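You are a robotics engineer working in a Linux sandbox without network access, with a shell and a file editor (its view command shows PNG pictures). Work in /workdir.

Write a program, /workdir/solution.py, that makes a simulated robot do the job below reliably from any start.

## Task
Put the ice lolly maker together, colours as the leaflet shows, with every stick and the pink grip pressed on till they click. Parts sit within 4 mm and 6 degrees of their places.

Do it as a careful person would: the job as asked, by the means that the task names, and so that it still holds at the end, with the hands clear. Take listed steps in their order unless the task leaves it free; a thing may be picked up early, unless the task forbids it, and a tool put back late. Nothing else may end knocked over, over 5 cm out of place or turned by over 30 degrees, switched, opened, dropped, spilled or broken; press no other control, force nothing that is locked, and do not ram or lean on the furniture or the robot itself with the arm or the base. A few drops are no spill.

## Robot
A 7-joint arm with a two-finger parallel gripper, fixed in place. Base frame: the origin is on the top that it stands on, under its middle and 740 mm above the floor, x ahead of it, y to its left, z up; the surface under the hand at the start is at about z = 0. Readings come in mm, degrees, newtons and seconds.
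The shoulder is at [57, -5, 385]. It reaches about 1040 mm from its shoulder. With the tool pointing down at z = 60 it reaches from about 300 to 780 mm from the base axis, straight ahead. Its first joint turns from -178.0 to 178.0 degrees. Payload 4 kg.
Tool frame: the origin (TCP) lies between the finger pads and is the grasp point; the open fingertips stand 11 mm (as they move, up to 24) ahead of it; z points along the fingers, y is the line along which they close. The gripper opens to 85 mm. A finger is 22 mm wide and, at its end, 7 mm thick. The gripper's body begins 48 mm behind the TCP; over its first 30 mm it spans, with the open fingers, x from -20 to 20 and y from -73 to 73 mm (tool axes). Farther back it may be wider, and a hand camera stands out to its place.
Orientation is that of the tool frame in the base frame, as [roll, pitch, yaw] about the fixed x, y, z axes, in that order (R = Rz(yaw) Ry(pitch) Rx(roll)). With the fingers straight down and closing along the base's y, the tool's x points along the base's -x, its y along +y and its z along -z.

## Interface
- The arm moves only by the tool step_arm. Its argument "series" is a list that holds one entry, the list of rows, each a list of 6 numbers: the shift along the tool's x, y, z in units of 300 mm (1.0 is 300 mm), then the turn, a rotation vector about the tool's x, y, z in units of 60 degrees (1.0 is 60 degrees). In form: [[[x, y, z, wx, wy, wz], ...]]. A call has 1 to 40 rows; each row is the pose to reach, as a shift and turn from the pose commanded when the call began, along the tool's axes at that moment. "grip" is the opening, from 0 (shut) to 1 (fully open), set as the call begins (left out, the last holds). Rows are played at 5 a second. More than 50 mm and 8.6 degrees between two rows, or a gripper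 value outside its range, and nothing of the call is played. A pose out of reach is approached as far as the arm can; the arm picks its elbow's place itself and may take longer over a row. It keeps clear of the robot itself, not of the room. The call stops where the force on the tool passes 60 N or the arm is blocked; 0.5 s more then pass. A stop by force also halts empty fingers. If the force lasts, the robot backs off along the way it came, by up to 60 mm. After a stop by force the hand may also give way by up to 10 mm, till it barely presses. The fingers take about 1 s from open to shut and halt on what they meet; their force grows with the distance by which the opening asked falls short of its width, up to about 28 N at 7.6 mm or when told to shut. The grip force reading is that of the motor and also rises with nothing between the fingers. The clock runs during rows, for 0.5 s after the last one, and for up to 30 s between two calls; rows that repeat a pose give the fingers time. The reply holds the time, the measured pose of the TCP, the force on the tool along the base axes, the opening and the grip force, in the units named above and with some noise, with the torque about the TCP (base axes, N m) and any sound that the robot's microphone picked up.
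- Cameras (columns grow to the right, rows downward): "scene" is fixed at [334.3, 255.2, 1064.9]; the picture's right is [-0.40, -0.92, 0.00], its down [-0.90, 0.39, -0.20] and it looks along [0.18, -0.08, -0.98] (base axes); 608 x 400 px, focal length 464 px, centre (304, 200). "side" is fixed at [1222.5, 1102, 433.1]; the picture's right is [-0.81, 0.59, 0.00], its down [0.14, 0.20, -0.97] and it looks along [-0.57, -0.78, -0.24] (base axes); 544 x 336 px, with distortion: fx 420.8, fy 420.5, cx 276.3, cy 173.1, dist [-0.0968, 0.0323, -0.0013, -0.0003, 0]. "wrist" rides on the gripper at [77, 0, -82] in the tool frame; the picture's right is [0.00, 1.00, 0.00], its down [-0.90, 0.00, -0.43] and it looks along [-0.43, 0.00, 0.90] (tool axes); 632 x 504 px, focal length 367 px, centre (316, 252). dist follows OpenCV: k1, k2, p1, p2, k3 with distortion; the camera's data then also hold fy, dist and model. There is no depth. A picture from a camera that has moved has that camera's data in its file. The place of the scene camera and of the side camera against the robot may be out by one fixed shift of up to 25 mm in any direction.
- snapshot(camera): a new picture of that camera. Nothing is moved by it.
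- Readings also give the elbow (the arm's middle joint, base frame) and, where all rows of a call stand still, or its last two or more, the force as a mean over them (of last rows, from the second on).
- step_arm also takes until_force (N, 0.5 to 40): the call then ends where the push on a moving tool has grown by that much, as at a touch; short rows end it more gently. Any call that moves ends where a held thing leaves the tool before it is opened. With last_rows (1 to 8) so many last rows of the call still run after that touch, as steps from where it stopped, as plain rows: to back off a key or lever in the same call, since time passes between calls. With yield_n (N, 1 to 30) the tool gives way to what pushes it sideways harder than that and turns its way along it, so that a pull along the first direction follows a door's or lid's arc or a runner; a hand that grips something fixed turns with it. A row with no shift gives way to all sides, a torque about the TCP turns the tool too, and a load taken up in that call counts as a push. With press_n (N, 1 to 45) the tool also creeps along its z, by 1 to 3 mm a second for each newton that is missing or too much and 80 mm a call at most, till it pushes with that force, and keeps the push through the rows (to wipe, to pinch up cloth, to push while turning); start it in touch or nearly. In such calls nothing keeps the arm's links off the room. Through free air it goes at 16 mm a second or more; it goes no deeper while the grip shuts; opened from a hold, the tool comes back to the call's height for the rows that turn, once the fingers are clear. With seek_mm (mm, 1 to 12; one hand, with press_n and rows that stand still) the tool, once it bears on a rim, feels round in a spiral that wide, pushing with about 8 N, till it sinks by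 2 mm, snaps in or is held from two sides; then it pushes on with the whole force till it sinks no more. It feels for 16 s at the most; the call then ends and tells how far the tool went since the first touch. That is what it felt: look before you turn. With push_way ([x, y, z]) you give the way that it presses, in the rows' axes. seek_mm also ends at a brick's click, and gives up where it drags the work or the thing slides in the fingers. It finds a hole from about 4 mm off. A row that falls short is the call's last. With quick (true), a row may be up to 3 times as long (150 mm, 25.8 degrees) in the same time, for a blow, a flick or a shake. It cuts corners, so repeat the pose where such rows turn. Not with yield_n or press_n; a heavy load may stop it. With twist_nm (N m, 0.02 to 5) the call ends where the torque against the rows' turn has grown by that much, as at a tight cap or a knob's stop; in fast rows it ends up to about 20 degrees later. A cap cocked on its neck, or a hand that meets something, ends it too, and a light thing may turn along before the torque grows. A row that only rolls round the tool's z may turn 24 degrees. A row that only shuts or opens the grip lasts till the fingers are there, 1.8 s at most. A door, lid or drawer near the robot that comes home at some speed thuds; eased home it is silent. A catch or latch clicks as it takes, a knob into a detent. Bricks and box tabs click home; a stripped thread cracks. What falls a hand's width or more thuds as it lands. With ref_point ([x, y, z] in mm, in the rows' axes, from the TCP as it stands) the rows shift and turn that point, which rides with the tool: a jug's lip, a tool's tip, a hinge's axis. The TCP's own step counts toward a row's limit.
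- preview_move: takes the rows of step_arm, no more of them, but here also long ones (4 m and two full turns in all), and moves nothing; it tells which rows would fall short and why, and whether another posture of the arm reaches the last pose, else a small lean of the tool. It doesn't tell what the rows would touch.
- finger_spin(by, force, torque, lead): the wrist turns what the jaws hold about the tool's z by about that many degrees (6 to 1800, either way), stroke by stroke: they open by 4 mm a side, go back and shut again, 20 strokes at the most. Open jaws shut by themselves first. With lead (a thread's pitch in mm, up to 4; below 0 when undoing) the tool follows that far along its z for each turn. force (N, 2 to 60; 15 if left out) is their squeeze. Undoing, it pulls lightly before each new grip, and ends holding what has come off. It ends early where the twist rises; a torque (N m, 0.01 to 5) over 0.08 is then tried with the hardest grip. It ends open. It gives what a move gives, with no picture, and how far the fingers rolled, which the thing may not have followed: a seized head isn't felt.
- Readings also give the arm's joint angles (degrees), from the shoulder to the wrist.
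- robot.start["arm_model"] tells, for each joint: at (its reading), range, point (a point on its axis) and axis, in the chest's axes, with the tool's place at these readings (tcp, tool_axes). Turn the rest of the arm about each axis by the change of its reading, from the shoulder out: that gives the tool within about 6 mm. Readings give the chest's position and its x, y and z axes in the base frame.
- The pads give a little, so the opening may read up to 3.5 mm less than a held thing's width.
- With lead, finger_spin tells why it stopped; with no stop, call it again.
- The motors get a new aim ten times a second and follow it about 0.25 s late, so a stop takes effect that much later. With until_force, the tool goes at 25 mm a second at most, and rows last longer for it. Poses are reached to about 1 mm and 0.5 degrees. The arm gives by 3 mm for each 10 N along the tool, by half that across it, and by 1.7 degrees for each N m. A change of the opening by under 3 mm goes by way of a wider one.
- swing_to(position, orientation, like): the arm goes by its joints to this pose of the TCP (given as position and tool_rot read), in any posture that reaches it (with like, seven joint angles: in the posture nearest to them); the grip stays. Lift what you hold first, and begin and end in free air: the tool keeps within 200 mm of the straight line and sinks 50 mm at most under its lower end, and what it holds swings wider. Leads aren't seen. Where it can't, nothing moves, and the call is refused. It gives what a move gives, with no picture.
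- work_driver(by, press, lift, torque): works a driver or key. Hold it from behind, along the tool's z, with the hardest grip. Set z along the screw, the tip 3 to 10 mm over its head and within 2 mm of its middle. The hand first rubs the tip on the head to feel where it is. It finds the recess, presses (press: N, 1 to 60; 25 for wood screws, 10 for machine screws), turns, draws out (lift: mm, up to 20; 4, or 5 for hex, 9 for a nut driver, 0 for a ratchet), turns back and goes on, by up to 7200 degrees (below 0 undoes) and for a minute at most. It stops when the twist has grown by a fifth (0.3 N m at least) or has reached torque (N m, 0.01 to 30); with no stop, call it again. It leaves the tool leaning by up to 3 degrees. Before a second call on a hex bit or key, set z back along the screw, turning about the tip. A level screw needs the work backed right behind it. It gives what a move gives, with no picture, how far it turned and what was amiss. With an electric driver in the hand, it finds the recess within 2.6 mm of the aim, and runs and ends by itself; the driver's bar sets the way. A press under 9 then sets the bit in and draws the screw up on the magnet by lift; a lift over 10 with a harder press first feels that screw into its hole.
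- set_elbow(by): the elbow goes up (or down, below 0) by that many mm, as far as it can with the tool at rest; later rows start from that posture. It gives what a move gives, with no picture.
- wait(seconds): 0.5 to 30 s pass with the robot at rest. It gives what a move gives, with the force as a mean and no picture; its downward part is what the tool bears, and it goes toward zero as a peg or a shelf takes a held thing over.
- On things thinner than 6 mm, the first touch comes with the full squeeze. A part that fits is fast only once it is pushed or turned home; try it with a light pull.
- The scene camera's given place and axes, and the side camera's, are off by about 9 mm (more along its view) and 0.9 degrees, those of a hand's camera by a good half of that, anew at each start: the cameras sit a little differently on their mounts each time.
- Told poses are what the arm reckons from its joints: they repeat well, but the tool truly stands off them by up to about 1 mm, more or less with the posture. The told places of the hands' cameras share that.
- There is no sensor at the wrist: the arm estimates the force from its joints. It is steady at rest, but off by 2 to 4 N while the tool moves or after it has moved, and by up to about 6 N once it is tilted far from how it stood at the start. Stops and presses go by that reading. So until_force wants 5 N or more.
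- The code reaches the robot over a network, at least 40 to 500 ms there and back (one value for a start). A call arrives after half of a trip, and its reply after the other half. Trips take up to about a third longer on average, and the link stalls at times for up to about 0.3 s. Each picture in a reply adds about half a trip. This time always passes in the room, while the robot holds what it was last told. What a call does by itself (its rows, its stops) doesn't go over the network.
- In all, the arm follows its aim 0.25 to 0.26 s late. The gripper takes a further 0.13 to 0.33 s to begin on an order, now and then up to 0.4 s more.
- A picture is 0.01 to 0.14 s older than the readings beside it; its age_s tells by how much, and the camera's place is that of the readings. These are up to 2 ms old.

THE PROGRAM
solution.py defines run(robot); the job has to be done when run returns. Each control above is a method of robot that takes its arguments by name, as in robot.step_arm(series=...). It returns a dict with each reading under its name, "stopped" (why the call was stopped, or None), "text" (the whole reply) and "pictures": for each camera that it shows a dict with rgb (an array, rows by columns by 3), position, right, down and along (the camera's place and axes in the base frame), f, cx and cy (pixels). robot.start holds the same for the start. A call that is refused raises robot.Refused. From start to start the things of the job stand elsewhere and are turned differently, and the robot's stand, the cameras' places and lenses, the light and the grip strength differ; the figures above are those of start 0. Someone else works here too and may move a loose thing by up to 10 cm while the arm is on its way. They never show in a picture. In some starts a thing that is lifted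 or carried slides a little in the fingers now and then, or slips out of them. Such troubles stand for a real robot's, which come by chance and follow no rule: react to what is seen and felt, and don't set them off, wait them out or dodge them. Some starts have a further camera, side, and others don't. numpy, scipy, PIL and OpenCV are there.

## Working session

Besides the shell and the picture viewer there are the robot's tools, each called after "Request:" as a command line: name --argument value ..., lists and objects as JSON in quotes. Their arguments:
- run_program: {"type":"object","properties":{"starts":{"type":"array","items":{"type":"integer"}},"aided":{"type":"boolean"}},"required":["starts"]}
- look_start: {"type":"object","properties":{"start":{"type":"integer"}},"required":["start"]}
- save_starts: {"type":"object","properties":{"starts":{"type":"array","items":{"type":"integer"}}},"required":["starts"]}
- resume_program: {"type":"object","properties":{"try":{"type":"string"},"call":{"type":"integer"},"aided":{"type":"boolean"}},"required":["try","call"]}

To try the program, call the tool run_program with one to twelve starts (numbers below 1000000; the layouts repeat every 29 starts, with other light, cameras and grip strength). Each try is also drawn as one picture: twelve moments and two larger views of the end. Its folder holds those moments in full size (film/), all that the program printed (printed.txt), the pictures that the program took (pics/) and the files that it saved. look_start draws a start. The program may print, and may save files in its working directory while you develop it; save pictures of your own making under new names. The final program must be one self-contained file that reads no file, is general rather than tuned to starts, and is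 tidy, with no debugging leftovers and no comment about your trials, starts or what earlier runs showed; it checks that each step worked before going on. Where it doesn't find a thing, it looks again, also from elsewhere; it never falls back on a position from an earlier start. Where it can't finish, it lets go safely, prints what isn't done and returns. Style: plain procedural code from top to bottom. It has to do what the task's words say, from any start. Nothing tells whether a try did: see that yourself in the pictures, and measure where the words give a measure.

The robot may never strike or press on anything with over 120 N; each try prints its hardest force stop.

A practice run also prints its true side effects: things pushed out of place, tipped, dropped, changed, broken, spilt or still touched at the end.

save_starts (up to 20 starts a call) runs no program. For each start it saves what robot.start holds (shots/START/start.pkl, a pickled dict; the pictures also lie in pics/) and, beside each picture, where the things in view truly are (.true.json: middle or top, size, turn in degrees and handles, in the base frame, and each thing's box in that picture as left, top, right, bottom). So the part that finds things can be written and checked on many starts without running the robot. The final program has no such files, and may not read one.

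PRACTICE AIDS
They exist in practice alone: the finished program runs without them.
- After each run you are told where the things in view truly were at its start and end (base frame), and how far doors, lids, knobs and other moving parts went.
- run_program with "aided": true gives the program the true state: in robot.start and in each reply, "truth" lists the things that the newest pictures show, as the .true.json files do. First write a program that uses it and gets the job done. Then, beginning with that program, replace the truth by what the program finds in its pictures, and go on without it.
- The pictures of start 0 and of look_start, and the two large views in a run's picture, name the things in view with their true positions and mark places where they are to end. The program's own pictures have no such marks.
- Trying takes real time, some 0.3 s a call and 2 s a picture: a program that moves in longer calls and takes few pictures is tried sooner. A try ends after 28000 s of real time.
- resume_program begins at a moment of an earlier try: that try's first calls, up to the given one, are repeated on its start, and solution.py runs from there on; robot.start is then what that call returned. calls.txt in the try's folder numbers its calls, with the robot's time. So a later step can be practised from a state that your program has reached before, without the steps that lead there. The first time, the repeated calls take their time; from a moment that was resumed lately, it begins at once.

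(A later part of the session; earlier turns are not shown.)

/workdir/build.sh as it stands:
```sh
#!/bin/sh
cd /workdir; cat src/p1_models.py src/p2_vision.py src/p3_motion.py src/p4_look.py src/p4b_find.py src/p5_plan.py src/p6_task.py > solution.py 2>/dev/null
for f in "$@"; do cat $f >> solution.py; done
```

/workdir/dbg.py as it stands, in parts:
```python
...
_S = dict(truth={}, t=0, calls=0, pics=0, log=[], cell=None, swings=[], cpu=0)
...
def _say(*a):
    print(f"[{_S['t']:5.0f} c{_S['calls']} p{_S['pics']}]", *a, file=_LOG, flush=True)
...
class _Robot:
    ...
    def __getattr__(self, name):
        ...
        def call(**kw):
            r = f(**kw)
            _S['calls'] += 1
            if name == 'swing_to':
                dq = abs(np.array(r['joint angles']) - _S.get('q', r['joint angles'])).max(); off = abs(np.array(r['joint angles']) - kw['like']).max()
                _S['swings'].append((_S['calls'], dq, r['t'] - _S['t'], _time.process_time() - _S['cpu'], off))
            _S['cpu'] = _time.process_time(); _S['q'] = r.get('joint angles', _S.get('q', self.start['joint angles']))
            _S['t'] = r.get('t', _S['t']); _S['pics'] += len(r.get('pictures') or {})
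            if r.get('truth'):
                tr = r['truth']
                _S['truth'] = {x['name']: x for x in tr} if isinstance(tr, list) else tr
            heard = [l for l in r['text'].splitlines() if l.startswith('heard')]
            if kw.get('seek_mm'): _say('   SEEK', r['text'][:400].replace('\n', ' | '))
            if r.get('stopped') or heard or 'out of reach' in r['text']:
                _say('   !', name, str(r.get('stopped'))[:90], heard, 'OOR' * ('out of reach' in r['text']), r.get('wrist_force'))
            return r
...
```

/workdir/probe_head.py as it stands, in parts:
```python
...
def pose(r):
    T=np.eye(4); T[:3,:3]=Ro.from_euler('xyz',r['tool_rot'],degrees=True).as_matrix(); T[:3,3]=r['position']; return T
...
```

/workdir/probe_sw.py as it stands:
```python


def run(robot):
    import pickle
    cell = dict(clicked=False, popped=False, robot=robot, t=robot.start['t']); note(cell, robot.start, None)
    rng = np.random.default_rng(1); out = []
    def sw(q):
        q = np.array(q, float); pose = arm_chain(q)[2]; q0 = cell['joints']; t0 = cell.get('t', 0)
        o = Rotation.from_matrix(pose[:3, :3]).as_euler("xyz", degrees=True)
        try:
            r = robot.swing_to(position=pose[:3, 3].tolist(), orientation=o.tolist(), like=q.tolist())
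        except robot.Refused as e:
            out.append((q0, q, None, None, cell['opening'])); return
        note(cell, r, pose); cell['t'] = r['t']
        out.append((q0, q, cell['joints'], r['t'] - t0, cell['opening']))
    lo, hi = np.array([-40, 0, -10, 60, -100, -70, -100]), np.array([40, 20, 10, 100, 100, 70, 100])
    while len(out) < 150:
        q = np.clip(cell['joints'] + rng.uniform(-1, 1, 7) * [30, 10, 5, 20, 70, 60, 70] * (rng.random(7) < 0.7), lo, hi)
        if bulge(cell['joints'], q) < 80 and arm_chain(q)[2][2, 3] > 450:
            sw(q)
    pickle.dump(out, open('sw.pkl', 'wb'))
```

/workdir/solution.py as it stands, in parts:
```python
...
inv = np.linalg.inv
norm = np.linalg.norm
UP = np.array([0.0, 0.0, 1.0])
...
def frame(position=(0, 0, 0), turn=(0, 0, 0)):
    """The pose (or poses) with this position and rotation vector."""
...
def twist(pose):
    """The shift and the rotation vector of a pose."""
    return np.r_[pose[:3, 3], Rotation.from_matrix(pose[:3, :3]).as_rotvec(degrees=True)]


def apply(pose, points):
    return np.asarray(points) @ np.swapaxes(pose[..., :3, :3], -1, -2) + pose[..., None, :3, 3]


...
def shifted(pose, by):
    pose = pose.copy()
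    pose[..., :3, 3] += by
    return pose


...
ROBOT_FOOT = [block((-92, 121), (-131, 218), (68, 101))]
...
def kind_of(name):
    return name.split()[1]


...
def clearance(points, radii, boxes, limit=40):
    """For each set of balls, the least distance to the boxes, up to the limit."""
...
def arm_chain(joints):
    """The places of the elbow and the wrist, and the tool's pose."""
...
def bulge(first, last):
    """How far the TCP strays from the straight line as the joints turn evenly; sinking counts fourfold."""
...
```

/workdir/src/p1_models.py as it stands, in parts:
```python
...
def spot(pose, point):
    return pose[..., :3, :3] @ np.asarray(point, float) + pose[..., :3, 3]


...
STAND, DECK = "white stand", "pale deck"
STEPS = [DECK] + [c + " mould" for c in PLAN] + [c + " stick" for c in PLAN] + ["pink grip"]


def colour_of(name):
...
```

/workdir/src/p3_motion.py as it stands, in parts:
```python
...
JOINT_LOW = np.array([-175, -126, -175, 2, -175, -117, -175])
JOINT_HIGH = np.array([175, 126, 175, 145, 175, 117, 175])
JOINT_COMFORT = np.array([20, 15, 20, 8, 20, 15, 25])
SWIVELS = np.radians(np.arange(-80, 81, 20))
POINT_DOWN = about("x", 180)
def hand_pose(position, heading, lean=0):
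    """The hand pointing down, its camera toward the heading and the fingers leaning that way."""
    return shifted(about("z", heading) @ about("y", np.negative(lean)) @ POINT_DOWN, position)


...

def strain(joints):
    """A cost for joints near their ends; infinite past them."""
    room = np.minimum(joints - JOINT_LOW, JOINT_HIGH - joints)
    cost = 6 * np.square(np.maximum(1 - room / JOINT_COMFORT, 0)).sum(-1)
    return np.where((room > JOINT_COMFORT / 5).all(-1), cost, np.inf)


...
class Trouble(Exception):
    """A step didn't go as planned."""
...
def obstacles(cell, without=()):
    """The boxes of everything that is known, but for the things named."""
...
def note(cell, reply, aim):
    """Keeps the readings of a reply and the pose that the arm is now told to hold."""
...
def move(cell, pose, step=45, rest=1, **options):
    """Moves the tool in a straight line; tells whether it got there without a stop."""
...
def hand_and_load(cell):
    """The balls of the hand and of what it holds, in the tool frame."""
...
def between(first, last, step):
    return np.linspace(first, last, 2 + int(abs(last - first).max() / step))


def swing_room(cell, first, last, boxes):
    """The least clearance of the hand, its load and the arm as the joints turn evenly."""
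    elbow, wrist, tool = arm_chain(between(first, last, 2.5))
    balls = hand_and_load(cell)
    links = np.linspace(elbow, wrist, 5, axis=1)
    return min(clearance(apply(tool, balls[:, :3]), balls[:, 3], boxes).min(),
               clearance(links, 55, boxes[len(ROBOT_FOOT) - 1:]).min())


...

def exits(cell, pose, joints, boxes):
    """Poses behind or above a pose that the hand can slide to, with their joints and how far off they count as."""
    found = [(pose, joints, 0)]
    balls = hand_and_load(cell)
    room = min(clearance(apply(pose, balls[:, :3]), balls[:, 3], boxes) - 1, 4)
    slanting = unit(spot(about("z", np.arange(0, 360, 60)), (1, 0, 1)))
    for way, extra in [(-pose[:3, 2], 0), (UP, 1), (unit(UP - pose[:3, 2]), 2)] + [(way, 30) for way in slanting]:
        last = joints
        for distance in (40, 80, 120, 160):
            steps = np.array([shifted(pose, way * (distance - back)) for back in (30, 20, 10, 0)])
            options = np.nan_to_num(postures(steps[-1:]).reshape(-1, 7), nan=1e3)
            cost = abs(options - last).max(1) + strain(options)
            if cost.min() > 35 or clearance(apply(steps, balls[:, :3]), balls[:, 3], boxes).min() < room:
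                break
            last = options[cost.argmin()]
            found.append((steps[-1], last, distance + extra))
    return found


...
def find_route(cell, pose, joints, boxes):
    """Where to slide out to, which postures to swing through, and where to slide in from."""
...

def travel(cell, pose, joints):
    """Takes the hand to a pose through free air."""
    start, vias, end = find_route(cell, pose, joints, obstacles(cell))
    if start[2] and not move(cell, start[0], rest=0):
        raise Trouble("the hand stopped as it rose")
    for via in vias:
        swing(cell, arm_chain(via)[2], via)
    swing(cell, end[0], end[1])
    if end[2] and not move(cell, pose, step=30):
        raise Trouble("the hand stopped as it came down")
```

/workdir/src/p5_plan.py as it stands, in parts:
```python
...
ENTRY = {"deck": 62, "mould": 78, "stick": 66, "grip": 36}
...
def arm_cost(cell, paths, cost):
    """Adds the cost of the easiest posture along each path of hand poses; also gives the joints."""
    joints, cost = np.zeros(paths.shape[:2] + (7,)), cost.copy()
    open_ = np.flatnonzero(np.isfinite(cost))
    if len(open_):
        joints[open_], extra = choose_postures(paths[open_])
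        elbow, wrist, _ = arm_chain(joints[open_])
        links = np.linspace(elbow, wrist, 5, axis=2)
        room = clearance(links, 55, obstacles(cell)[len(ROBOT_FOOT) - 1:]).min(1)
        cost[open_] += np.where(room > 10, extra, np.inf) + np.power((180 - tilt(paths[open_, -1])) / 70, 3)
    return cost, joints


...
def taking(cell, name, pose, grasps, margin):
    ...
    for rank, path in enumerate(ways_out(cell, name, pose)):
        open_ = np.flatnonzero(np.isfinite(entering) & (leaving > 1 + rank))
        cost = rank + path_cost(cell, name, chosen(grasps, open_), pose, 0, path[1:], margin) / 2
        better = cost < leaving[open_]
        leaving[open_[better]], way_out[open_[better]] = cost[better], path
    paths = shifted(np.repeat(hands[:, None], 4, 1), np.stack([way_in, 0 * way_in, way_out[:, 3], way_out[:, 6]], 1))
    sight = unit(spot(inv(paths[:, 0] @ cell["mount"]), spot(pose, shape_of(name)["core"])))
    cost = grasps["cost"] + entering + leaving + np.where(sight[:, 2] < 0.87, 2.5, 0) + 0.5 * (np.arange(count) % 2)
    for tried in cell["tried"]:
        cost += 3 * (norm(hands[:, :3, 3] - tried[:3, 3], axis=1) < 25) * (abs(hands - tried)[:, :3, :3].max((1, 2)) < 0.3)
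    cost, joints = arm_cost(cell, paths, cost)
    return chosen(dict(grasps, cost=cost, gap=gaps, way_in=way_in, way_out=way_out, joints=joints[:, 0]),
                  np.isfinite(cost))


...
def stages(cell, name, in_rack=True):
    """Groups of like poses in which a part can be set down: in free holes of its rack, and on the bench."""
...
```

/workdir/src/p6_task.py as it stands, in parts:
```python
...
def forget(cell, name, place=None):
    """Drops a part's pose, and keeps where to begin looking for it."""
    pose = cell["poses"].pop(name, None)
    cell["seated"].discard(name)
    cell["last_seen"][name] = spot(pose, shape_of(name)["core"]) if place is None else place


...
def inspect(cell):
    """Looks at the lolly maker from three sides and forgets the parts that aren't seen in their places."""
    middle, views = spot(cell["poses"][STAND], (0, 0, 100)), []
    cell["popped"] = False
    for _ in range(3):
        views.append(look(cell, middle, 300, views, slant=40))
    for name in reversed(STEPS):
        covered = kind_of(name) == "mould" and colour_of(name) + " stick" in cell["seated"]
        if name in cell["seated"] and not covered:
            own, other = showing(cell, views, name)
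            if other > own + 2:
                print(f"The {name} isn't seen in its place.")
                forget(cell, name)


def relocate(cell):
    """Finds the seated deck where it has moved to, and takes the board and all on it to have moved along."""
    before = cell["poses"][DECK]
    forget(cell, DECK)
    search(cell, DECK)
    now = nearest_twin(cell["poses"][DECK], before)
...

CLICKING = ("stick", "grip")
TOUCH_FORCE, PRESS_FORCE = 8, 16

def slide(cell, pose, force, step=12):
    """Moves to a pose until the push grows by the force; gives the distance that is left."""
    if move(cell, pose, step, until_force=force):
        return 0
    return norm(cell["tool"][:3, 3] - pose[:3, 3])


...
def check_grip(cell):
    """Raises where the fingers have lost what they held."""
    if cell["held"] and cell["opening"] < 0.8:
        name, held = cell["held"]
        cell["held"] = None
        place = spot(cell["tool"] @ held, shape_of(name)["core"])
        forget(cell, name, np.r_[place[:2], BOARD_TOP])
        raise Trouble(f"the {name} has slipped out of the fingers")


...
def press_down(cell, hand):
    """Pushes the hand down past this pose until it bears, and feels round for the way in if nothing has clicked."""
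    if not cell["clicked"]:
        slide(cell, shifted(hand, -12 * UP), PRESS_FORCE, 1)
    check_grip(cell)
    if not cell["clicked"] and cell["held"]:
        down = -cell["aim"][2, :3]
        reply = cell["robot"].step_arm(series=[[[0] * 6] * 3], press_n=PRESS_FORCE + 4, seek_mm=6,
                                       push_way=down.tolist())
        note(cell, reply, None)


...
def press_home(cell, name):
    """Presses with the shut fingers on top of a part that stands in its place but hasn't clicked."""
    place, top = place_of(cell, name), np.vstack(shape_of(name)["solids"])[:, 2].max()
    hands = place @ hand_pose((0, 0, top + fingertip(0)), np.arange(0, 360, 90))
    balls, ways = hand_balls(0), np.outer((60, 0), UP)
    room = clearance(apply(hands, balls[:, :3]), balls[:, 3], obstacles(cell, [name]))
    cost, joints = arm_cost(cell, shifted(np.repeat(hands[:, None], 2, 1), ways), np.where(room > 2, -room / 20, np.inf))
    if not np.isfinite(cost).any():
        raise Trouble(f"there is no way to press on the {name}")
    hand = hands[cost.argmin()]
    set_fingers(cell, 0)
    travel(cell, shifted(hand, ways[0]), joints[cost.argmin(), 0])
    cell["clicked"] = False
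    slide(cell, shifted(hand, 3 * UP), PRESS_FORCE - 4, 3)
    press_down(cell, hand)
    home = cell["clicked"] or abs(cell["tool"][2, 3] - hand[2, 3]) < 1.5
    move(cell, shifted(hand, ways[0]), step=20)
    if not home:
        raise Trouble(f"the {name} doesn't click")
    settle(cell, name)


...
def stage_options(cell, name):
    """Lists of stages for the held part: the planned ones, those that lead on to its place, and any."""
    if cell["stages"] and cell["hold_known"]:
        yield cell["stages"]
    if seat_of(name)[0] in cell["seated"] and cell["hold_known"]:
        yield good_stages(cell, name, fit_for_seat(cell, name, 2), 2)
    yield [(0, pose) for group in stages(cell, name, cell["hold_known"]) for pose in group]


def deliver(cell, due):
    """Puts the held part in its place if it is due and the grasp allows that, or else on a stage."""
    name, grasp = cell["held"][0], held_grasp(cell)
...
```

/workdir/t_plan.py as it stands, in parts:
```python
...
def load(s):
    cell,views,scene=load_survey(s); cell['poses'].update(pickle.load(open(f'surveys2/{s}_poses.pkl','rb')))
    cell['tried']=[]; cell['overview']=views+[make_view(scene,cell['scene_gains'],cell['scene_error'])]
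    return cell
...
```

```bash
cd /workdir; export OMP_NUM_THREADS=1 OPENBLAS_NUM_THREADS=1; cat > b_tmp.py <<'EOF'
from solution import *
import pickle,sys
np.set_printoptions(suppress=True, linewidth=200, precision=0)
out=pickle.load(open(sys.argv[1],'rb'))
rows=[]
for a,b,r,dt,op in out:
    m=0 if a[5]*b[5]<0 else min(abs(a[5]),abs(b[5]))
    if m<20:
        T=arm_chain(np.linspace(a,b,21))[2]
        R=Rotation.from_matrix(T[:,:3,:3]); rv=(R[0].inv()*R[-1]).as_rotvec(); S=R[0]*Rotation.from_rotvec(np.outer(np.linspace(0,1,21),rv))
        g=T[:,2,:3]; gs=S.as_matrix()[:,2,:]
        rows.append((m,'REF' if r is None else f'ok{dt-0.9-abs(a-b).max()/20:4.1f}',a[5].round(),b[5].round(),(b-a).round(),round(np.degrees((S.inv()*R).magnitude()).max(),1),round(np.degrees(np.arccos(np.clip((g*gs).sum(1),-1,1))).max(),1),round(bulge(a,b))))
for r in sorted(rows,key=lambda r:(r[0],r[1])): print(*r[1:])
EOF
python b_tmp.py runs/017_start45/sw.pkl
```

```text
REF 40.0 -15.0 [ 29. -10.  -1.   0.  20. -54.   0.] 4.8 4.8 24
REF 24.0 -15.0 [ 16.  -0.   5.  -4.  -0. -38.  45.] 4.7 2.5 28
REF -4.0 34.0 [ 0.  0. -4.  0. 67. 39. 46.] 3.0 1.4 58
REF -7.0 2.0 [ 0.  0.  0.  4. 13.  9. 69.] 1.6 1.1 3
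REF 31.0 -2.0 [  2.   0.  -4.   6. -12. -33.   0.] 1.3 1.3 15
REF 43.0 -12.0 [ 11.   6.  -4.  15.  45. -55.   0.] 7.3 2.7 57
REF 21.0 -32.0 [  0.   9.   5.   0. -53. -53.   0.] 6.5 4.9 64
REF 0.0 -56.0 [ -7.  -0.   4.   8.   0. -56. -47.] 6.0 5.3 30
REF 27.0 -21.0 [ -4.  -4.  -4. -10.   0. -47. -19.] 2.5 2.4 33
REF 27.0 -16.0 [ 20.   9.  -3. -11. -51. -43. -53.] 6.3 6.3 71
ok 0.1 -26.0 9.0 [ 0. -0. -3.  0.  1. 34.  0.] 0.2 0.2 13
ok-0.0 -8.0 41.0 [ -1.   8.  -2. -11.   0.  49.   5.] 0.6 0.6 27
ok-0.2 16.0 -4.0 [  0.   0.  -5.  11. -36. -20.  11.] 2.6 0.9 4
ok 0.1 0.0 57.0 [-0. -0.  3.  0.  0. 57.  0.] 0.3 0.3 37
ok-0.0 43.0 1.0 [  0.  -0.   5.   0.   0. -42. -46.] 4.5 1.3 21
REF 31.0 2.0 [  0.  -0.  -3.  11. -12. -29. -68.] 3.4 3.2 13
ok 0.1 -2.0 -24.0 [ 20.  -9.   3.   0. -17. -22.  27.] 3.0 2.5 30
ok 0.0 -33.0 -2.0 [  0.  -5.   0.   0.   0.  30. -49.] 3.3 3.2 10
ok-0.0 -2.0 -2.0 [ 0.  0.  0.  0. 13.  0. 24.] 0.0 0.0 0
ok 0.2 -3.0 -3.0 [  0.   0.   4.  -1. -32.   0.   0.] 0.2 0.2 0
REF 62.0 3.0 [  0.  -1.  -5.   1. -17. -59.  -0.] 2.5 2.5 41
ok 0.4 -3.0 -8.0 [-23.   0.  -1.  15.   0.  -4.  -3.] 0.5 0.5 19
REF 38.0 4.0 [  0.   0.  -2.   0. -14. -35.   0.] 1.0 1.0 47
ok-0.2 -4.0 -4.0 [  0.   7.  -1.   0. -68.   0.   0.] 1.1 0.2 5
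ok 0.9 -7.0 -7.0 [19.  0. -0.  4. -6.  0.  0.] 0.3 0.3 9
ok 0.6 -7.0 -7.0 [ 13.   0.  -3.   0.   4.   0. -40.] 1.3 1.3 6
REF -25.0 -9.0 [-7.  5.  2.  0. 51. 16. 43.] 2.3 1.5 25
ok-0.0 9.0 50.0 [  0.   5.  -3.   0. -38.  41.   0.] 3.2 1.4 42
ok 0.2 10.0 51.0 [ 0.  0.  0.  0. 35. 41. 15.] 2.2 1.0 36
ok 2.0 60.0 10.0 [ -4.  -0.  -0.  13.  54. -50. -34.] 9.3 8.1 50
ok-0.1 12.0 36.0 [21. -3. -4.  9. 41. 23.  0.] 3.1 2.7 19
ok 0.1 49.0 12.0 [ 14.  -6.   4.  -6.   0. -37.   0.] 1.5 1.5 30
ok-0.2 12.0 12.0 [-20.   0.   5.   0.   1.   0.  58.] 3.2 3.2 14
ok 0.1 12.0 12.0 [-4.  5.  5.  1.  0.  0.  0.] 0.0 0.0 3
ok-0.1 15.0 53.0 [-17.   2.   0.   0.   0.  38. -27.] 2.6 2.6 37
ok-0.1 23.0 15.0 [ 0.  0. -4.  1. 50. -8.  0.] 0.8 0.3 13
ok 0.3 70.0 16.0 [-14.  -0.   2. -19.  -9. -54.   0.] 3.7 3.6 55
ok-0.0 16.0 44.0 [ 0. -6.  4.  0.  0. 28. 26.] 1.1 0.8 5
ok-0.1 21.0 16.0 [  0.   0.  -1.   0. -25.  -5. -21.] 0.4 0.4 3
ok-0.1 48.0 16.0 [  7.  -5.  -4.  -0.   0. -32.   8.] 0.9 0.7 13
ok-0.1 16.0 70.0 [ 4.  5.  4.  0.  0. 54.  0.] 0.1 0.0 38
ok-0.1 17.0 70.0 [13. -0.  5.  0.  0. 53. -1.] 0.2 0.2 44
ok 0.4 70.0 18.0 [  0.   0.   1.   0. -26. -52.  18.] 4.7 4.6 42
ok-0.7 59.0 20.0 [ -0.   0.   0.   0.   0. -39.   0.] 0.0 0.0 18
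```

```bash
cd /workdir; sed -i "s/^    lo, hi = /    if cell['joints'][1] > 30: sw([0, 15, 0, 70, 80, 30, -28])\n    lo, hi = /" probe_sw.py; ./build.sh probe_sw.py
```

```text
(no output)
```

Request:
run_program --starts '[45]'

```text
start 45: the program ran to its end; ended at 422 s after 150 calls; force stops 0; side effects: none; picture: runs/018_start45/film.png
truly, at the start (base frame, mm): pale blue deck plate middle [779.0, 348.0, 33.0], turned -45.0 degrees; red lolly mould middle [590.0, 279.0, 60.0], turned -45.0 degrees; orange lolly mould middle [593.0, 360.0, 60.0], turned -134.0 degrees; yellow lolly mould middle [704.0, 166.0, 60.0], turned -45.0 degrees; green lolly mould middle [693.0, 269.0, 60.0], turned -45.0 degrees; blue lolly mould middle [750.0, 212.0, 60.0], turned -45.0 degrees; purple lolly mould middle [652.0, 119.0, 60.0], turned -126.0 degrees; red lolly stick middle [548.0, 4.0, 36.0], turned -137.0 degrees; orange lolly stick middle [291.0, -137.0, 36.0], turned -143.0 degrees; yellow lolly stick middle [599.0, 70.0, 36.0], turned -20.0 degrees; green lolly stick middle [225.0, -44.0, 36.0], turned 21.0 degrees; blue lolly stick middle [271.0, 67.0, 28.0], turned -45.0 degrees; purple lolly stick middle [321.0, 90.0, 34.0], turned 134.0 degrees; pink carrying grip middle [300.0, -202.0, 48.0], turned 52.0 degrees; white lolly stand middle [488.0, 155.0, 82.0], turned -135.0 degrees; walnut drying board middle [527.0, 117.0, 40.0], turned -135.0 degrees
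truly, at the end (base frame, mm): pale blue deck plate middle [779.0, 348.0, 33.0], turned -45.0 degrees; red lolly mould middle [590.0, 279.0, 60.0], turned -45.0 degrees; orange lolly mould middle [593.0, 360.0, 60.0], turned -134.0 degrees; yellow lolly mould middle [704.0, 166.0, 60.0], turned -45.0 degrees; green lolly mould middle [693.0, 269.0, 60.0], turned -45.0 degrees; blue lolly mould middle [750.0, 212.0, 60.0], turned -45.0 degrees; purple lolly mould middle [652.0, 119.0, 60.0], turned -126.0 degrees; red lolly stick middle [548.0, 4.0, 36.0], turned -137.0 degrees; orange lolly stick middle [291.0, -137.0, 36.0], turned -143.0 degrees; yellow lolly stick middle [599.0, 70.0, 36.0], turned -20.0 degrees; green lolly stick middle [225.0, -44.0, 36.0], turned 21.0 degrees; blue lolly stick middle [271.0, 67.0, 28.0], turned -45.0 degrees; purple lolly stick middle [321.0, 90.0, 34.0], turned 134.0 degrees; pink carrying grip middle [300.0, -202.0, 48.0], turned 52.0 degrees
```

```bash
cd /workdir; ./build.sh; export OMP_NUM_THREADS=1 OPENBLAS_NUM_THREADS=1; python a_tmp.py runs/018_start45/sw.pkl | awk '$2>14 || $4>0.5 || $1=="REF" || NF<3'; python b_tmp.py runs/018_start45/sw.pkl | head -30
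```

```text
off 2 extra 0.7 [-14.  15.  -4.  60.  54.  57. -19.] [ 6.  6. -0. 60. 36. 35.  8.] [-2.  0. -2. -0.  0.  0. -0.]
off 1 extra 0.8 [ 4.  6. -3. 60. 37. 35.  8.] [-3. 11. -1. 60. 88. 51. 51.] [ 1. -0.  1. -0. -1. -0.  1.]
off 17 extra -0.6 [-38.  20.   2.  72.  58.  58.  37.] [-40.  20.   2.  72.  58.  19.  37.] [ 0. -2.  1.  5.  6. 17. -8.]
off 1 extra 0.6 [   7.    8.   -8.  100.  -94.    1. -107.] [  32.   12.  -10.   97. -100.   17. -100.] [-0.  0. -0.  0. -1.  0.  1.]
off 2 extra 0.6 [  32.   12.  -10.   98. -101.   17.  -99.] [  40.   18.  -10.  100.  -57.   70. -100.] [-2.  0. -2.  0.  0. -1.  0.]
off 4 extra 0.7 [ 36.   9. -14.  92.  19. -15. -28.] [ 37.   9. -10.  92.  69. -23. -28.] [-4.  0. -4. -0.  0.  1.  1.]
off 2 extra 0.6 [ 37.  10. -10.  74.  -0.  24. 100.] [ 37.   1. -10.  60.  -0.  24. 100.] [-2.  0. -2.  0.  0. -0. -0.]
off 1 extra 0.7 [ 35.   1. -12.  60.  -0.  24. 100.] [ 35.   0. -10.  60.  47.  20.  53.] [ 1. -0.  1.  0. -0.  0. -0.]
REF [-15.   0.   7.  82. -83.  -4. -15.] [-19.   0.   7.  94. -29. -54. -49.] 
off 4 extra 0.6 [  6.   1.  13.  61. -93.  13.  54.] [  1.   6.  10.  61. -93.  13.  54.] [ 3. -0.  4.  0. -1.  0. -0.]
off 7 extra 0.6 [  4.   6.  14.  62. -94.  14.  54.] [ 25.   3.  10.  71. -53.  37.  54.] [-7.  0. -7. -0.  0. -0. -0.]
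off 14 extra 0.6 [  28.    0.   -3.   72.  -42.  -14. -101.] [  8.   2.  -8.  86. -54. -14. -39.] [13. -0. 14.  0.  1.  1. -1.]
off 2 extra 0.6 [  0.   3.  10.  80.  77.   6. -94.] [  -4.    0.    6.   71.   77.  -41. -100.] [ 2.  0.  2.  0. -0.  0.  0.]
120 150
ok 0.0 1.0 -59.0 [  0.  -1.  -5.   1. -13. -59.  41.] 6.8 6.7 38
ok 0.0 -4.0 37.0 [ 0.  0.  0.  0. 35. 41. 15.] 2.0 1.9 37
ok 0.0 -25.0 25.0 [ 0.  0. -1.  0.  0. 50.  0.] 0.0 0.0 30
ok 0.1 -44.0 7.0 [-13.   0.  -1.  -3.  50.  50.  -9.] 7.3 3.3 62
ok 0.3 -14.0 1.0 [ 15.  -2.   3.  11. -36.  15.   0.] 0.7 0.2 17
ok 0.3 -4.0 35.0 [ 0.  0. -3.  0. 67. 39. 46.] 2.8 1.3 58
ok 0.6 6.0 -41.0 [ -4.  -3.  -4. -10.   0. -47.  -6.] 1.7 1.7 33
ok-0.0 6.0 -4.0 [  0.   0.   0. -18.   0. -11.  -7.] 0.5 0.5 9
ok-0.0 43.0 -12.0 [ 11.   6.  -5.  15.  45. -55.   0.] 7.5 5.8 15
ok-0.1 -6.0 27.0 [ 0.  1.  0. -9. 17. 33.  0.] 1.5 1.3 16
ok-0.1 40.0 -14.0 [ 29. -10.  -1.   0.  20. -54.   0.] 4.8 4.8 24
ok-0.1 22.0 -16.0 [ 19.  -0.   5.  -4.  -0. -38.  45.] 4.9 2.7 30
ok-0.1 16.0 -4.0 [  0.   0.  -5.  11. -36. -20.  11.] 2.7 0.8 4
ok-0.1 -14.0 0.0 [-23.   1.   1.  15.   2.  14.  30.] 1.8 1.5 14
ok-0.1 -16.0 6.0 [  0.  -1.   0.  -0.   0.  23. -69.] 3.5 3.5 6
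ok-0.1 36.0 -19.0 [ 14.   3.   0.   2. -45. -56. -10.] 5.4 3.2 43
ok-0.2 22.0 -6.0 [-12.  -1.   0.   0.   0. -29.  35.] 1.8 1.1 8
ok-0.2 -23.0 15.0 [-17.   2.   4.   0.   0.  38. -40.] 4.9 4.6 45
ok-0.2 30.0 -3.0 [  2.   0.  -1.   6. -49. -33.   0.] 4.4 3.8 39
ok 0.5 0.0 0.0 [-13.   8.   7.   0.  -7.   0.   6.] 0.1 0.1 12
ok 0.6 1.0 17.0 [25.  3. -2. -2. -6. 16.  7.] 0.3 0.3 30
ok 0.2 -3.0 -31.0 [  0.  -0.  -3.  11. -15. -29. -68.] 4.3 3.1 13
ok-0.0 39.0 4.0 [  0.   0.  -1.   0. -14. -35.   0.] 1.1 1.0 47
ok 0.0 4.0 4.0 [17.  0.  1. -1. 12.  0.  0.] 0.5 0.5 6
REF -4.0 -54.0 [ -4.   0.  -0.  13.  54. -50. -34.] 10.0 7.0 65
ok 0.2 5.0 33.0 [  8.  -2.   8.  -9. -55.  28. -22.] 3.4 2.2 36
ok-0.2 6.0 6.0 [  0.   0.   3.  -0.  23.   0. -21.] 0.1 0.0 0
ok-0.1 6.0 6.0 [  3.   4. -12.   2.  59.   0.   0.] 2.1 2.0 6
ok-0.4 6.0 6.0 [-19.   0.  -7.   0.   0.   0.   0.] 0.0 0.0 3
ok 0.2 -13.0 -10.0 [  0.  -2.   0.   0. -26.   3. -35.] 0.2 0.1 2
```

```bash
cd /workdir; grep -v "refuses" runs/014_start51/log.txt | awk '{t=substr($0,2,5)+0} t>=455' | grep -v " insert\|set_down" | cut -c1-200 | head -20; grep -A8 PERTURB runs/014_start{32,36,40}/log.txt | cut -d: -f2- | sed 's/runs.014_start..\/log.txt-//' | cut -c1-190; grep SEEK runs/014_start36/log.txt | cut -c380-
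```

```text
[  471 c227 p45]   hold yellow stick op 24.1 merit 0.95 [-0.0, -0.0, -0.0, -0.0, -0.0, -0.0] [190.0, 3.0] err [-0.9, 1.1, 1.0] dtilt 0.3
[  471 c227 p45]   follow pale deck True [0.8, 1.1] 4 [201.0, 2.0] err [-0.0, 0.3, 1.0] dtilt 0.9
[  483 c230 p45]    ! step_arm stopped in row 21: the force on the tool changed by as much as was asked; the commanded po ['heard: snap']  [0.5, 1.1, 2.3]
[  483 c230 p45]   release force [0.5, 1.1, 2.3]
[  486 c234 p46]   rest yellow stick tilt 0 [2.2, 1.2] 1 err [-0.8, 1.7, 1.8] dtilt 0.3
[  486 c234 p46]  SEATED yellow stick
[  486 c234 p46] PICK green stick tilt 103 w24.3 lean 96 skew 0 world 7 gap 18 cost 7.3 slide 0 
[  498 c239 p47]   follow green stick True [1.0, 3.2] 4 [261.0, 7.0] err [-0.6, 0.5, 1.1] dtilt 0.0
[  510 c246 p48]   hold green stick op 24.1 merit 0.92 [-0.4, 0.6, 0.8, 0.1, -0.2, 0.1] [184.0, 4.0] err [-0.4, 0.5, 0.2] dtilt -0.0
[  580 c265 p48]    ! step_arm stopped in row 32: the arm was blocked (forearm on something outside); the commanded pose  []  [0.0, -1.6, -3.4]
[  580 c265 p48]   release force [0.0, -1.6, -3.4]
[  584 c269 p49]   rest green stick tilt 167 [395.3, 170.7] 0 err [74.0, 26.4, 3.7] dtilt -1.6
[  586 c270 p49] END real 744 cpu 49
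[  590 c257 p50]   PERTURB [-1.2, -3.0, 0.0]
[  590 c257 p50]   follow pale deck True [0.0, 0.0] 4 [231.0, 111.0] err [-1.8, -0.0, 1.5] dtilt 0.1
 the force on the tool changed by as much as was asked; the commanded po ['heard: snap']  [-0.2, -1.2, 1.5]
[  602 c260 p50]   release force [-0.2, -1.2, 1.5]
[  606 c264 p51]   rest orange stick tilt 0 [2.6, 0.3] 1 err [-1.5, -0.1, 3.8] dtilt 0.2
[  606 c264 p51]  SEATED orange stick
[  606 c264 p51] PICK yellow stick tilt 102 w12.4 lean 120 skew 0 world 18 gap 18 cost 5.2 slide 0 STAGE
[  613 c267 p52]   follow yellow stick True [0.3, 1.9] 4 [183.0, 33.0] err [-2.3, -0.3, 1.3] dtilt -0.5
[  626 c274 p53]   hold yellow stick op 12.0 merit 0.75 [-0.3, -0.4, 0.2, -0.0, -0.6, -0.2] [22.0, 0.0] err [-3.1, -0.6, 0.3] dtilt -1.4
--
[  459 c222 p46]   PERTURB [-2.7, -1.7, 0.0]
[  459 c222 p46]   follow pale deck True [0.3, 0.2] 4 [320.0, 59.0] err [-0.4, 0.5, -0.3] dtilt 0.1
 the force on the tool changed by as much as was asked; the commanded po ['heard: snap']  [0.0, -0.3, 1.1]
[  470 c225 p46]   release force [0.0, -0.3, 1.1]
[  473 c229 p47]   rest orange stick tilt 1 [2.9, 1.4] 1 err [-0.5, 0.6, -0.9] dtilt 0.9
[  473 c229 p47]  SEATED orange stick
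[  473 c229 p47] PICK yellow stick tilt 0 w12.0 lean 8 skew 0 world 8 gap 18 cost 0.0 slide 0 
[  482 c233 p48]   follow yellow stick True [0.0, 0.0] 4 [146.0, 2.0] err [0.2, 0.6, -0.4] dtilt 0.1
[  494 c240 p49]   hold yellow stick op 12.0 merit 0.78 [0.5, 0.2, 0.1, 0.0, -0.3, 0.0] [78.0, 9.0] err [0.2, 1.2, -0.4] dtilt 0.1
--
[  640 c312 p63]   PERTURB [-2.8, 0.3, 0.0]
[  640 c312 p63]   follow pale deck True [0.0, 0.0] 4 [162.0, 28.0] err [-0.5, 1.0, -0.3] dtilt 0.3
 the force on the tool changed by as much as was asked; the commanded po []  [-1.3, 0.9, 1.3]
 654.1 | position: [423.3, 155.5, 144.5] | tool_rot: [179.9, 24.1, 44.6] | wrist_force: [-2.1, -0.4, 1.0] | mean force: [-1.18, -0.26, 8.27] | torque: [0.05, -0.5, 0.18] | opening: 12.0 | gr
 it sank and bears again, or is held from two sides; the commanded pose i ['heard: snap']  [-2.1, -0.4, 1.0]
[  654 c316 p63]   release force [-1.18, -0.26, 8.27]
[  658 c320 p64]   rest blue stick tilt 0 [2.5, 0.7] 1 err [1.5, 1.4, 1.7] dtilt 0.5
[  658 c320 p64]  SEATED blue stick
[  658 c320 p64] PICK purple stick tilt 103 w24.3 lean 72 skew 0 world 31 gap 18 cost 2.8 slide 0 
--
[  471 c190 p41]   PERTURB [3.2, -2.6, 0.0]
[  471 c190 p41]   follow pale deck True [0.0, 0.0] 4 [283.0, 79.0] err [1.0, -0.2, -0.7] dtilt 0.2
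 the force on the tool changed by as much as was asked; the commanded po ['heard: snap']  [0.4, -0.9, 1.4]
[  483 c193 p41]   release force [0.4, -0.9, 1.4]
[  488 c197 p42]   rest orange stick tilt 0 [3.8, 0.3] 1 err [1.1, 0.8, 1.8] dtilt 0.4
[  488 c197 p42]  SEATED orange stick
[  488 c197 p42] PICK yellow stick tilt 105 w24.3 lean 80 skew 0 world 25 gap 18 cost 3.6 slide 0 STAGE
[  505 c203 p43]   follow yellow stick True [1.8, 0.5] 4 [275.0, 10.0] err [-0.7, 0.1, 0.7] dtilt -1.1
[  520 c210 p44]   hold yellow stick op 23.9 merit 0.88 [-0.9, 0.7, 1.8, 0.4, 1.9, -0.3] [196.0, 5.0] err [-0.3, -0.2, -0.3] dtilt 0.7
.0] | the tool went since the first touch: [0.7, 2.8, -5.8] | chest po
```

```bash
cd /workdir; python - <<'EOF'
import re
p='src/p3_motion.py'; s=open(p).read()
s=s.replace('''def strain(joints):
    """A cost for joints near their ends; infinite past them."""
    room = np.minimum(joints - JOINT_LOW, JOINT_HIGH - joints)
    cost = 6 * np.square(np.maximum(1 - room / JOINT_COMFORT, 0)).sum(-1)
''','''def strain(joints):
    """A cost for a straight wrist and for joints near their ends; infinite past them."""
    room = np.minimum(joints - JOINT_LOW, JOINT_HIGH - joints)
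    cost = 6 * np.square(np.maximum(1 - room / JOINT_COMFORT, 0)).sum(-1)
    cost += 2 * np.maximum(1 - abs(joints[..., 5]) / (WRIST_BEND + 4), 0)
''')
s=s.replace('''SWIVELS =''','''WRIST_BEND = 16
SWIVELS =''',1)
a=s.index('def swing_room'); b=s.index('def exits')
s=s[:a]+'''def tool_room(cell, tools, boxes):
    """The least clearance of the hand and its load at these poses."""
    balls = hand_and_load(cell)
    return clearance(apply(tools, balls[:, :3]), balls[:, 3], boxes).min()


def legs(cell, first, last):
    """The postures from one to another; with a load, only the wrist's own joint turns while the wrist is straight."""
    def bent(joints, side):
        return np.r_[joints[:5], np.copysign(max(abs(joints[5]), WRIST_BEND), side), joints[6]]

    if not cell["held"] or abs(last - first).max() < 10:
        return [first, last]
    stops = [first, bent(first, first[5])]
    if first[5] * last[5] < 0:
        middle = first + (last - first) * first[5] / (first[5] - last[5])
        stops += [bent(middle, first[5]), bent(middle, last[5])]
    stops += [bent(last, last[5]), last]
    return [stop for stop, after in zip(stops, stops[1:]) if abs(after - stop).max() > 2] + [last]


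def swing_room(cell, first, last, boxes):
    """The least clearance of the hand, its load and the arm as the joints turn evenly."""
    stops = legs(cell, first, last)
    elbow, wrist, tools = arm_chain(np.vstack([between(a, b, 2.5) for a, b in zip(stops, stops[1:])]))
    links = np.linspace(elbow, wrist, 5, axis=1)
    return min(tool_room(cell, tools, boxes), clearance(links, 55, boxes[len(ROBOT_FOOT) - 1:]).min())


def is_direct(cell, first, last, boxes):
    """Whether a swing is so near a straight line that the robot has no cause to go another way, and both are clear."""
    tools = arm_chain(between(first, last, 2.5))[2]
    path, line = tools[:, :3, 3], (tools[-1] - tools[0])[:3, 3]
    shares = np.clip((path - path[0]) @ line / (line @ line + 1e-9), 0, 1)
    aside = norm(path - path[0] - np.outer(shares, line), axis=1).max()
    if aside > 80 or path[:, 2].min() < path[[0, -1], 2].min() - 20 or abs(last - first).max() > 120:
        return False
    steps = np.outer(np.linspace(0, 1, len(tools)), twist(inv(tools[0]) @ tools[-1]))
    straight = tools[0] @ frame(steps[:, :3], steps[:, 3:])
    return tool_room(cell, straight, boxes) > min(tool_room(cell, tools, boxes), 25) - 3


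def swing(cell, pose, joints, boxes, splits=5):
    """Goes to the pose by the joints, in halves where that isn't direct or is refused."""
    if not splits or is_direct(cell, cell["joints"], joints, boxes):
        orientation = Rotation.from_matrix(pose[:3, :3]).as_euler("xyz", degrees=True)
        try:
            arrived = note(cell, cell["robot"].swing_to(position=pose[:3, 3].tolist(), like=joints.tolist(),
                                                        orientation=orientation.tolist()), pose)
        except cell["robot"].Refused:
            arrived = None if splits else move(cell, pose)
        if arrived and norm(cell["tool"][:3, 3] - pose[:3, 3]) < 8:
            return
        if arrived is not None:
            cell["aim"] = cell["tool"]
            raise Trouble("the arm stopped on its way")
    middle = (cell["joints"] + joints) / 2
    swing(cell, arm_chain(middle)[2], middle, boxes, splits - 1)
    swing(cell, pose, joints, boxes, splits - 1)


'''+s[b:]
s=s.replace('''    balls = hand_and_load(cell)
    room = min(clearance(apply(pose, balls[:, :3]), balls[:, 3], boxes) - 1, 4)
''','''    room = min(tool_room(cell, pose, boxes) - 1, 4)
''')
s=s.replace('''if cost.min() > 35 or clearance(apply(steps, balls[:, :3]), balls[:, 3], boxes).min() < room:''','''if cost.min() > 35 or tool_room(cell, steps, boxes) < room:''')
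a=s.index('def travel')
s=s[:a]+'''def travel(cell, pose, joints):
    """Takes the hand to a pose through free air."""
    boxes = obstacles(cell)
    start, vias, end = find_route(cell, pose, joints, boxes)
    if start[2] and not move(cell, start[0], rest=0):
        raise Trouble("the hand stopped as it rose")
    stops = [cell["joints"]]
    for via in vias + [end[1]]:
        stops += legs(cell, stops[-1], via)[1:]
    for stop in stops[1:-1]:
        swing(cell, arm_chain(stop)[2], stop, boxes)
    swing(cell, end[0], end[1], boxes)
    if end[2] and not move(cell, pose, step=30):
        raise Trouble("the hand stopped as it came down")
'''
open(p,'w').write(s)

p='src/p5_plan.py'; s=open(p).read()
s=s.replace('''    for tried in cell["tried"]:
        cost += 3 * (norm(hands[:, :3, 3] - tried[:3, 3], axis=1) < 25) * (abs(hands - tried)[:, :3, :3].max((1, 2)) < 0.3)
''','')
s=s.replace('''    """Adds the cost of the easiest posture along each path of hand poses; also gives the joints."""
    joints, cost = np.zeros(paths.shape[:2] + (7,)), cost.copy()
''','''    """Adds the cost of the easiest posture along each path of hand poses, and of repeats; also gives the joints."""
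    joints, cost = np.zeros(paths.shape[:2] + (7,)), cost.copy()
    for tried in cell["tried"]:
        change = abs(paths[:, 1] - tried)
        cost += 3 * (change[:, :3, 3].max(1) < 20) * (change[:, :3, :3].max((1, 2)) < 0.3)
''')
open(p,'w').write(s)

p='src/p6_task.py'; s=open(p).read()
s=s.replace('''    name, held = cell["held"]
    travel(cell, shifted(plan["goal"] @ inv(held), ENTRY[kind_of(name)] * UP), plan["joints"])
''','''    name, held = cell["held"]
    cell["tried"].append(plan["goal"] @ inv(held))
    travel(cell, shifted(plan["goal"] @ inv(held), ENTRY[kind_of(name)] * UP), plan["joints"])
    cell["tried"].pop()
''')
s=s.replace('''    """Lists of stages for the held part: the planned ones, those that lead on to its place, and any."""''','''    """Lists of stages for the held part: the planned ones, those that lead on to its place, any, and as it hangs."""''')
s=s.replace('''    yield [(0, pose) for group in stages(cell, name, cell["hold_known"]) for pose in group]
''','''    yield [(0, pose) for group in stages(cell, name, cell["hold_known"]) for pose in group]
    balls = hand_and_load(cell)
    yield [(0, hand_pose(place + (balls[:, 2] + balls[:, 3]).max() * UP, heading) @ cell["held"][1])
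           for place in free_places(cell, name) for heading in range(0, 360, 60)]
''')
open(p,'w').write(s)
EOF
grep -n "bulge" src/*.py *.py | grep -v solution.py | cut -c1-80; cat src/p4b_find.py
```

```text
b_tmp.py:12:        rows.append((m,'REF' if r is None else f'ok{dt-0.9-abs(a-b).
probe_sw.py:20:        if bulge(cell['joints'], q) < 80 and arm_chain(q)[2][2, 3


# ---------------------------------------------------------------- recognising parts

def attitudes(name):
    """Orientations that cover the ways in which a part may stand or lie."""
    if kind_of(name) == "deck":
        return about("z", np.arange(0, 180, 5))
    found = [about("z", np.arange(0, 180, 12))]
    for lean in (25, 50, 70, 88, 103, 118, 135, 158, 180):
        headings = np.linspace(0, 360, 1 + int(24 * np.sin(np.radians(lean))), endpoint=False)
        found += [about("z", headings) @ about("x", lean) @ about("z", roll) for roll in range(0, 180, 30)]
    return np.concatenate(found)


def rack_slots(cell, name):
    if kind_of(name) == "stick":
        return [cell["board"] @ frame((*hole, 80)) for hole in STICK_HOLES + STICK_RACK]
    if kind_of(name) == "mould":
        return [cell["board"] @ frame((*hole, BOARD_TOP), (0, 0, 90)) for hole in MOULD_HOLES + MOULD_RACK]
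    return []


def place_of(cell, name):
    base, seat = seat_of(name)
    return cell["poses"][base] @ seat


def slots(cell, name):
    """The poses that a part has in its rack and in the lolly maker."""
    return rack_slots(cell, name) + ([place_of(cell, name)] if seat_of(name)[0] in cell["seated"] else [])


def furniture_depths(cell, view):
    """The depth of the fixed things at every fourth pixel."""
    if "depths" not in view:
        rows, columns = (np.arange(0, size + 2, 4) for size in view["labels"].shape)
        rays = rays_of(view, grid(rows, columns)[:, ::-1])
        view["depths"] = first_hit(view["camera"][:3, 3], rays, obstacles(cell, STEPS)).reshape(len(rows), -1)
    return view["depths"]


def evidence(cell, views, name, points, blur):
    """How much the views speak for each point lying within the part; blur is in mm."""
    worth = np.zeros(len(LABELS), np.float32)
    worth[[LABEL[colour] for colour in WOOD + NEUTRAL]] = -1.5
    worth[LABEL["other"]] = -0.5
    worth[LABEL[colour_of(name)]] = 1
    total = np.zeros(len(points), np.float32)
    for view in views:
        pixels, depth = project(view, points)
        sigma = np.clip(blur * view["focal"] / np.median(depth), 0.5, 30)
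        in_sight = (depth > 20) & (depth < lookup(furniture_depths(cell, view), pixels / 4) + 3)
        total += in_sight * lookup(cv2.GaussianBlur(worth[view["labels"]], (0, 0), sigma), pixels)
    return total


def spaced(points, scores, distance, count):
    """The indices of the best points that keep this distance from each other."""
    picks, scores = [], np.array(scores, float)
    while len(picks) < count and np.isfinite(scores).any():
        picks.append(int(scores.argmax()))
        scores[norm(points - points[picks[-1]], axis=1) < distance] = -np.inf
    return picks


def sightings(cell, views, name, count=7):
    """The places where the views show most of a part's colour, the likeliest first."""
    points = [np.zeros((0, 3))]
    for view in views:
        pixels = 4 * np.argwhere(view["labels"][::4, ::4] == LABEL[colour_of(name)])[:, ::-1]
        pixels = pixels[::1 + len(pixels) // 1500]
        points += [unproject(view, pixels, z) for z in range(8, 140, 8)]
    points = np.vstack(points)
    local = apply(inv(cell["board"]), points)
    on_bench = (abs(local[:, 0]) < 800) & (local[:, 1] > BENCH_Y[0]) & (local[:, 1] < BENCH_Y[1] + 90)
    points = points[on_bench]
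    points = points[clearance(points[:, None], 0, obstacles(cell, STEPS), 5) > 2]
    if not len(points):
        return points
    size = np.ptp(shape_of(name)["skin"], axis=0).max()
    scores = evidence(cell, views, name, points, size / 20) - points[:, 2] / 1000
    return points[spaced(points, np.where(scores > 0, scores, -np.inf), size / 2, count)]


def guesses(cell, views, name, place, count=5):
    """The poses near a place in which the part's surface keeps best within its colour in all views."""
    shape = shape_of(name)
    skin = shape["skin"] - shape["core"]
    radius = norm(skin, axis=1).max()
    voxel, half = radius / 18, 36
    points = place + grid(*[np.arange(-half, half + 1)] * 3) * voxel
    volume = evidence(cell, views, name, points, 2.5)
    likely = np.flatnonzero(volume > -0.5)
    volume[likely[clearance(points[likely, None], 0, obstacles(cell, STEPS), 1) < -voxel / 2]] = -2
    strides = np.array([(2 * half + 1) ** 2, 2 * half + 1, 1])

    def indices(offsets):
        return np.rint(offsets / voxel).astype(np.int32) @ strides

    def rate(poses):
        offsets = np.clip(apply(poses, skin) - place, -half * voxel, half * voxel)
        return volume[len(volume) // 2 + indices(offsets)].mean(-1)

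    cores = grid(*[span(16, 2)] * 3) * voxel
    cores = cores[np.argsort(norm(cores, axis=1) / radius - volume[len(volume) // 2 + indices(cores)])[:300]]
    turns = attitudes(name)
    scores = volume[len(volume) // 2 + indices(cores)[:, None, None] + indices(apply(turns, skin))].mean(-1)
    poses = shifted(turns, place + cores[scores.argmax(0)])
    poses = poses[spaced(feature(poses), scores.max(0), 0.45 * radius, 4 * count)]
    random = np.random.default_rng(0)
    for size in (1, 0.7, 0.5, 0.35, 0.25):
        nudges = random.normal(size=(120, 6)) * size * np.repeat([voxel * 1.3, 3 if radius > 100 else 9], 3)
        nudges[0] = 0
        trials = poses[:, None] @ frame(nudges[:, :3], nudges[:, 3:])
        poses = trials[np.arange(len(poses)), rate(trials).argmax(1)]
    return poses[spaced(feature(poses), rate(poses), 0.3 * radius, count)] @ frame(np.negative(shape["core"]))


def feature(poses):
    """Coordinates in which like poses lie close together, also if they are half a turn apart."""
    across = (poses[:, :3, 0, None] * poses[:, None, :3, 0]).reshape(-1, 9)
    return np.c_[poses[:, :3, 3], 50 * poses[:, :3, 2], 30 * across]


def floor_under(cell, point):
    x, y, _ = spot(inv(cell["board"]), point)
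    return cell["board"][2, 3] + (BOARD_TOP if abs(x) < BOARD[0][1][0] and abs(y) < BOARD[0][1][1] else 0)


def lengths_of(views, name, pose, blockers):
    return np.array([agreement(view, name, pose, blockers) for view in views])


def in_slots(cell, views, name):
    """Fitted poses in the slots that show the part's colour, each with the trust that it deserves."""
    poses, skin = np.array(slots(cell, name)).reshape(-1, 4, 4), shape_of(name)["skin"]
    tops = apply(poses, skin[skin[:, 2] >= np.median(skin[:, 2])])
    for pose, top in zip(poses, tops):
        if evidence(cell, views, name, top, 0).mean() > 0.3:
            yield fit_pose(views, name, pose, obstacles(cell, STEPS), (4, 3, 2), (1.5, 1.5, 0.7, 1, 1, 2)), 1.2


def near_place(cell, views, name, place):
    """Fitted poses near a place, each with the trust that it deserves."""
    shape, blockers, reaches = shape_of(name), obstacles(cell, STEPS), (11, 9, 7, 6, 5, 4, 3)
    for guess in guesses(cell, views, name, place):
        pose = fit_pose(views, name, guess, blockers, reaches)
        resting = -5 < clearance(apply(pose, shape["skin"]), 0, obstacles(cell, [name])) < 7
        yield pose, (1.0 if kind_of(name) == "stick" else 0.9) * (1.0 if resting else 0.6)
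        if kind_of(name) != "stick":
            upright = level_pose(pose @ frame(shape["core"])) @ frame(np.negative(shape["core"]))
            upright[2, 3] = floor_under(cell, upright[:3, 3])
            yield fit_pose(views, name, upright, blockers, reaches, (20, 20, 0.7, 0.3, 0.3, 25)), 1.1


def recognise(cell, views, name, loose=True):
    """The pose that the views bear out best, or None."""
    for view in views:
        furniture_depths(cell, view)
    views = [without_twin(view, name) for view in views]
    blockers = obstacles(cell, STEPS)
    searches = [in_slots(cell, views, name)]
    if loose:
        searches += [near_place(cell, views, name, place) for place in sightings(cell, views, name)]
    best = (70 if loose else 200), None
    for search in searches:
        for pose, trust in search:
            good, bad = lengths_of(views, name, pose, blockers).sum(0)
            if trust * good - 1.5 * bad > best[0] and good > 2 * bad:
                best = trust * good - 1.5 * bad, pose
        if best[0] > 280:
            break
    return best[1]
```

```bash
cd /workdir; python - <<'EOF'
p='src/p6_task.py'; s=open(p).read()
s=s.replace('''    slide(cell, shifted(hand, 3 * UP), PRESS_FORCE - 4, 3)
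    press_down(cell, hand)
    home =''','''    if not slide(cell, shifted(hand, 3 * UP), PRESS_FORCE, 3):
        slide(cell, shifted(hand, -12 * UP), PRESS_FORCE, 1)
    home =''')
s=s.replace('''    if not cell["clicked"] and cell["held"]:
''','''    if not cell["clicked"]:
''')
s=s.replace('''    middle, views = spot(cell["poses"][STAND], (0, 0, 100)), []
    cell["popped"] = False
''','''    middle, views = spot(cell["poses"][STAND], (0, 0, 100)), []
''')
s=s.replace('''                forget(cell, name)


def relocate''','''                forget(cell, name)
    if cell["popped"]:
        print("A part was heard to come loose: all that click are pressed again.")
        cell["seated"] = {name for name in cell["seated"] if kind_of(name) not in CLICKING}
        cell["popped"] = False


def relocate''')
s=s.replace('''CLICKING = ("stick", "grip")
TOUCH_FORCE''','''TOUCH_FORCE''')
open(p,'w').write(s)
p='src/p1_models.py'; s=open(p).read()
s=s.replace('''["pink grip"]
''','''["pink grip"]
CLICKING = ("stick", "grip")
''',1)
open(p,'w').write(s)
p='dbg.py'; s=open(p).read()
s=s.replace('''            r = f(**kw)
''','''            try: r = f(**kw)
            except self.Refused as e:
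                _say('   REFUSED', name, np.round(_S.get('q', 0)).tolist(), np.round(kw.get('like', 0)).tolist(), str(e)[:40]); raise
''')
s=s.replace("r['text'][:400].replace('\\n', ' | ')","[l for l in r['text'].splitlines() if 'first touch' in l]")
open(p,'w').write(s)
EOF
./build.sh dbg.py; python -c "import solution"
```

```text
(no output)
```

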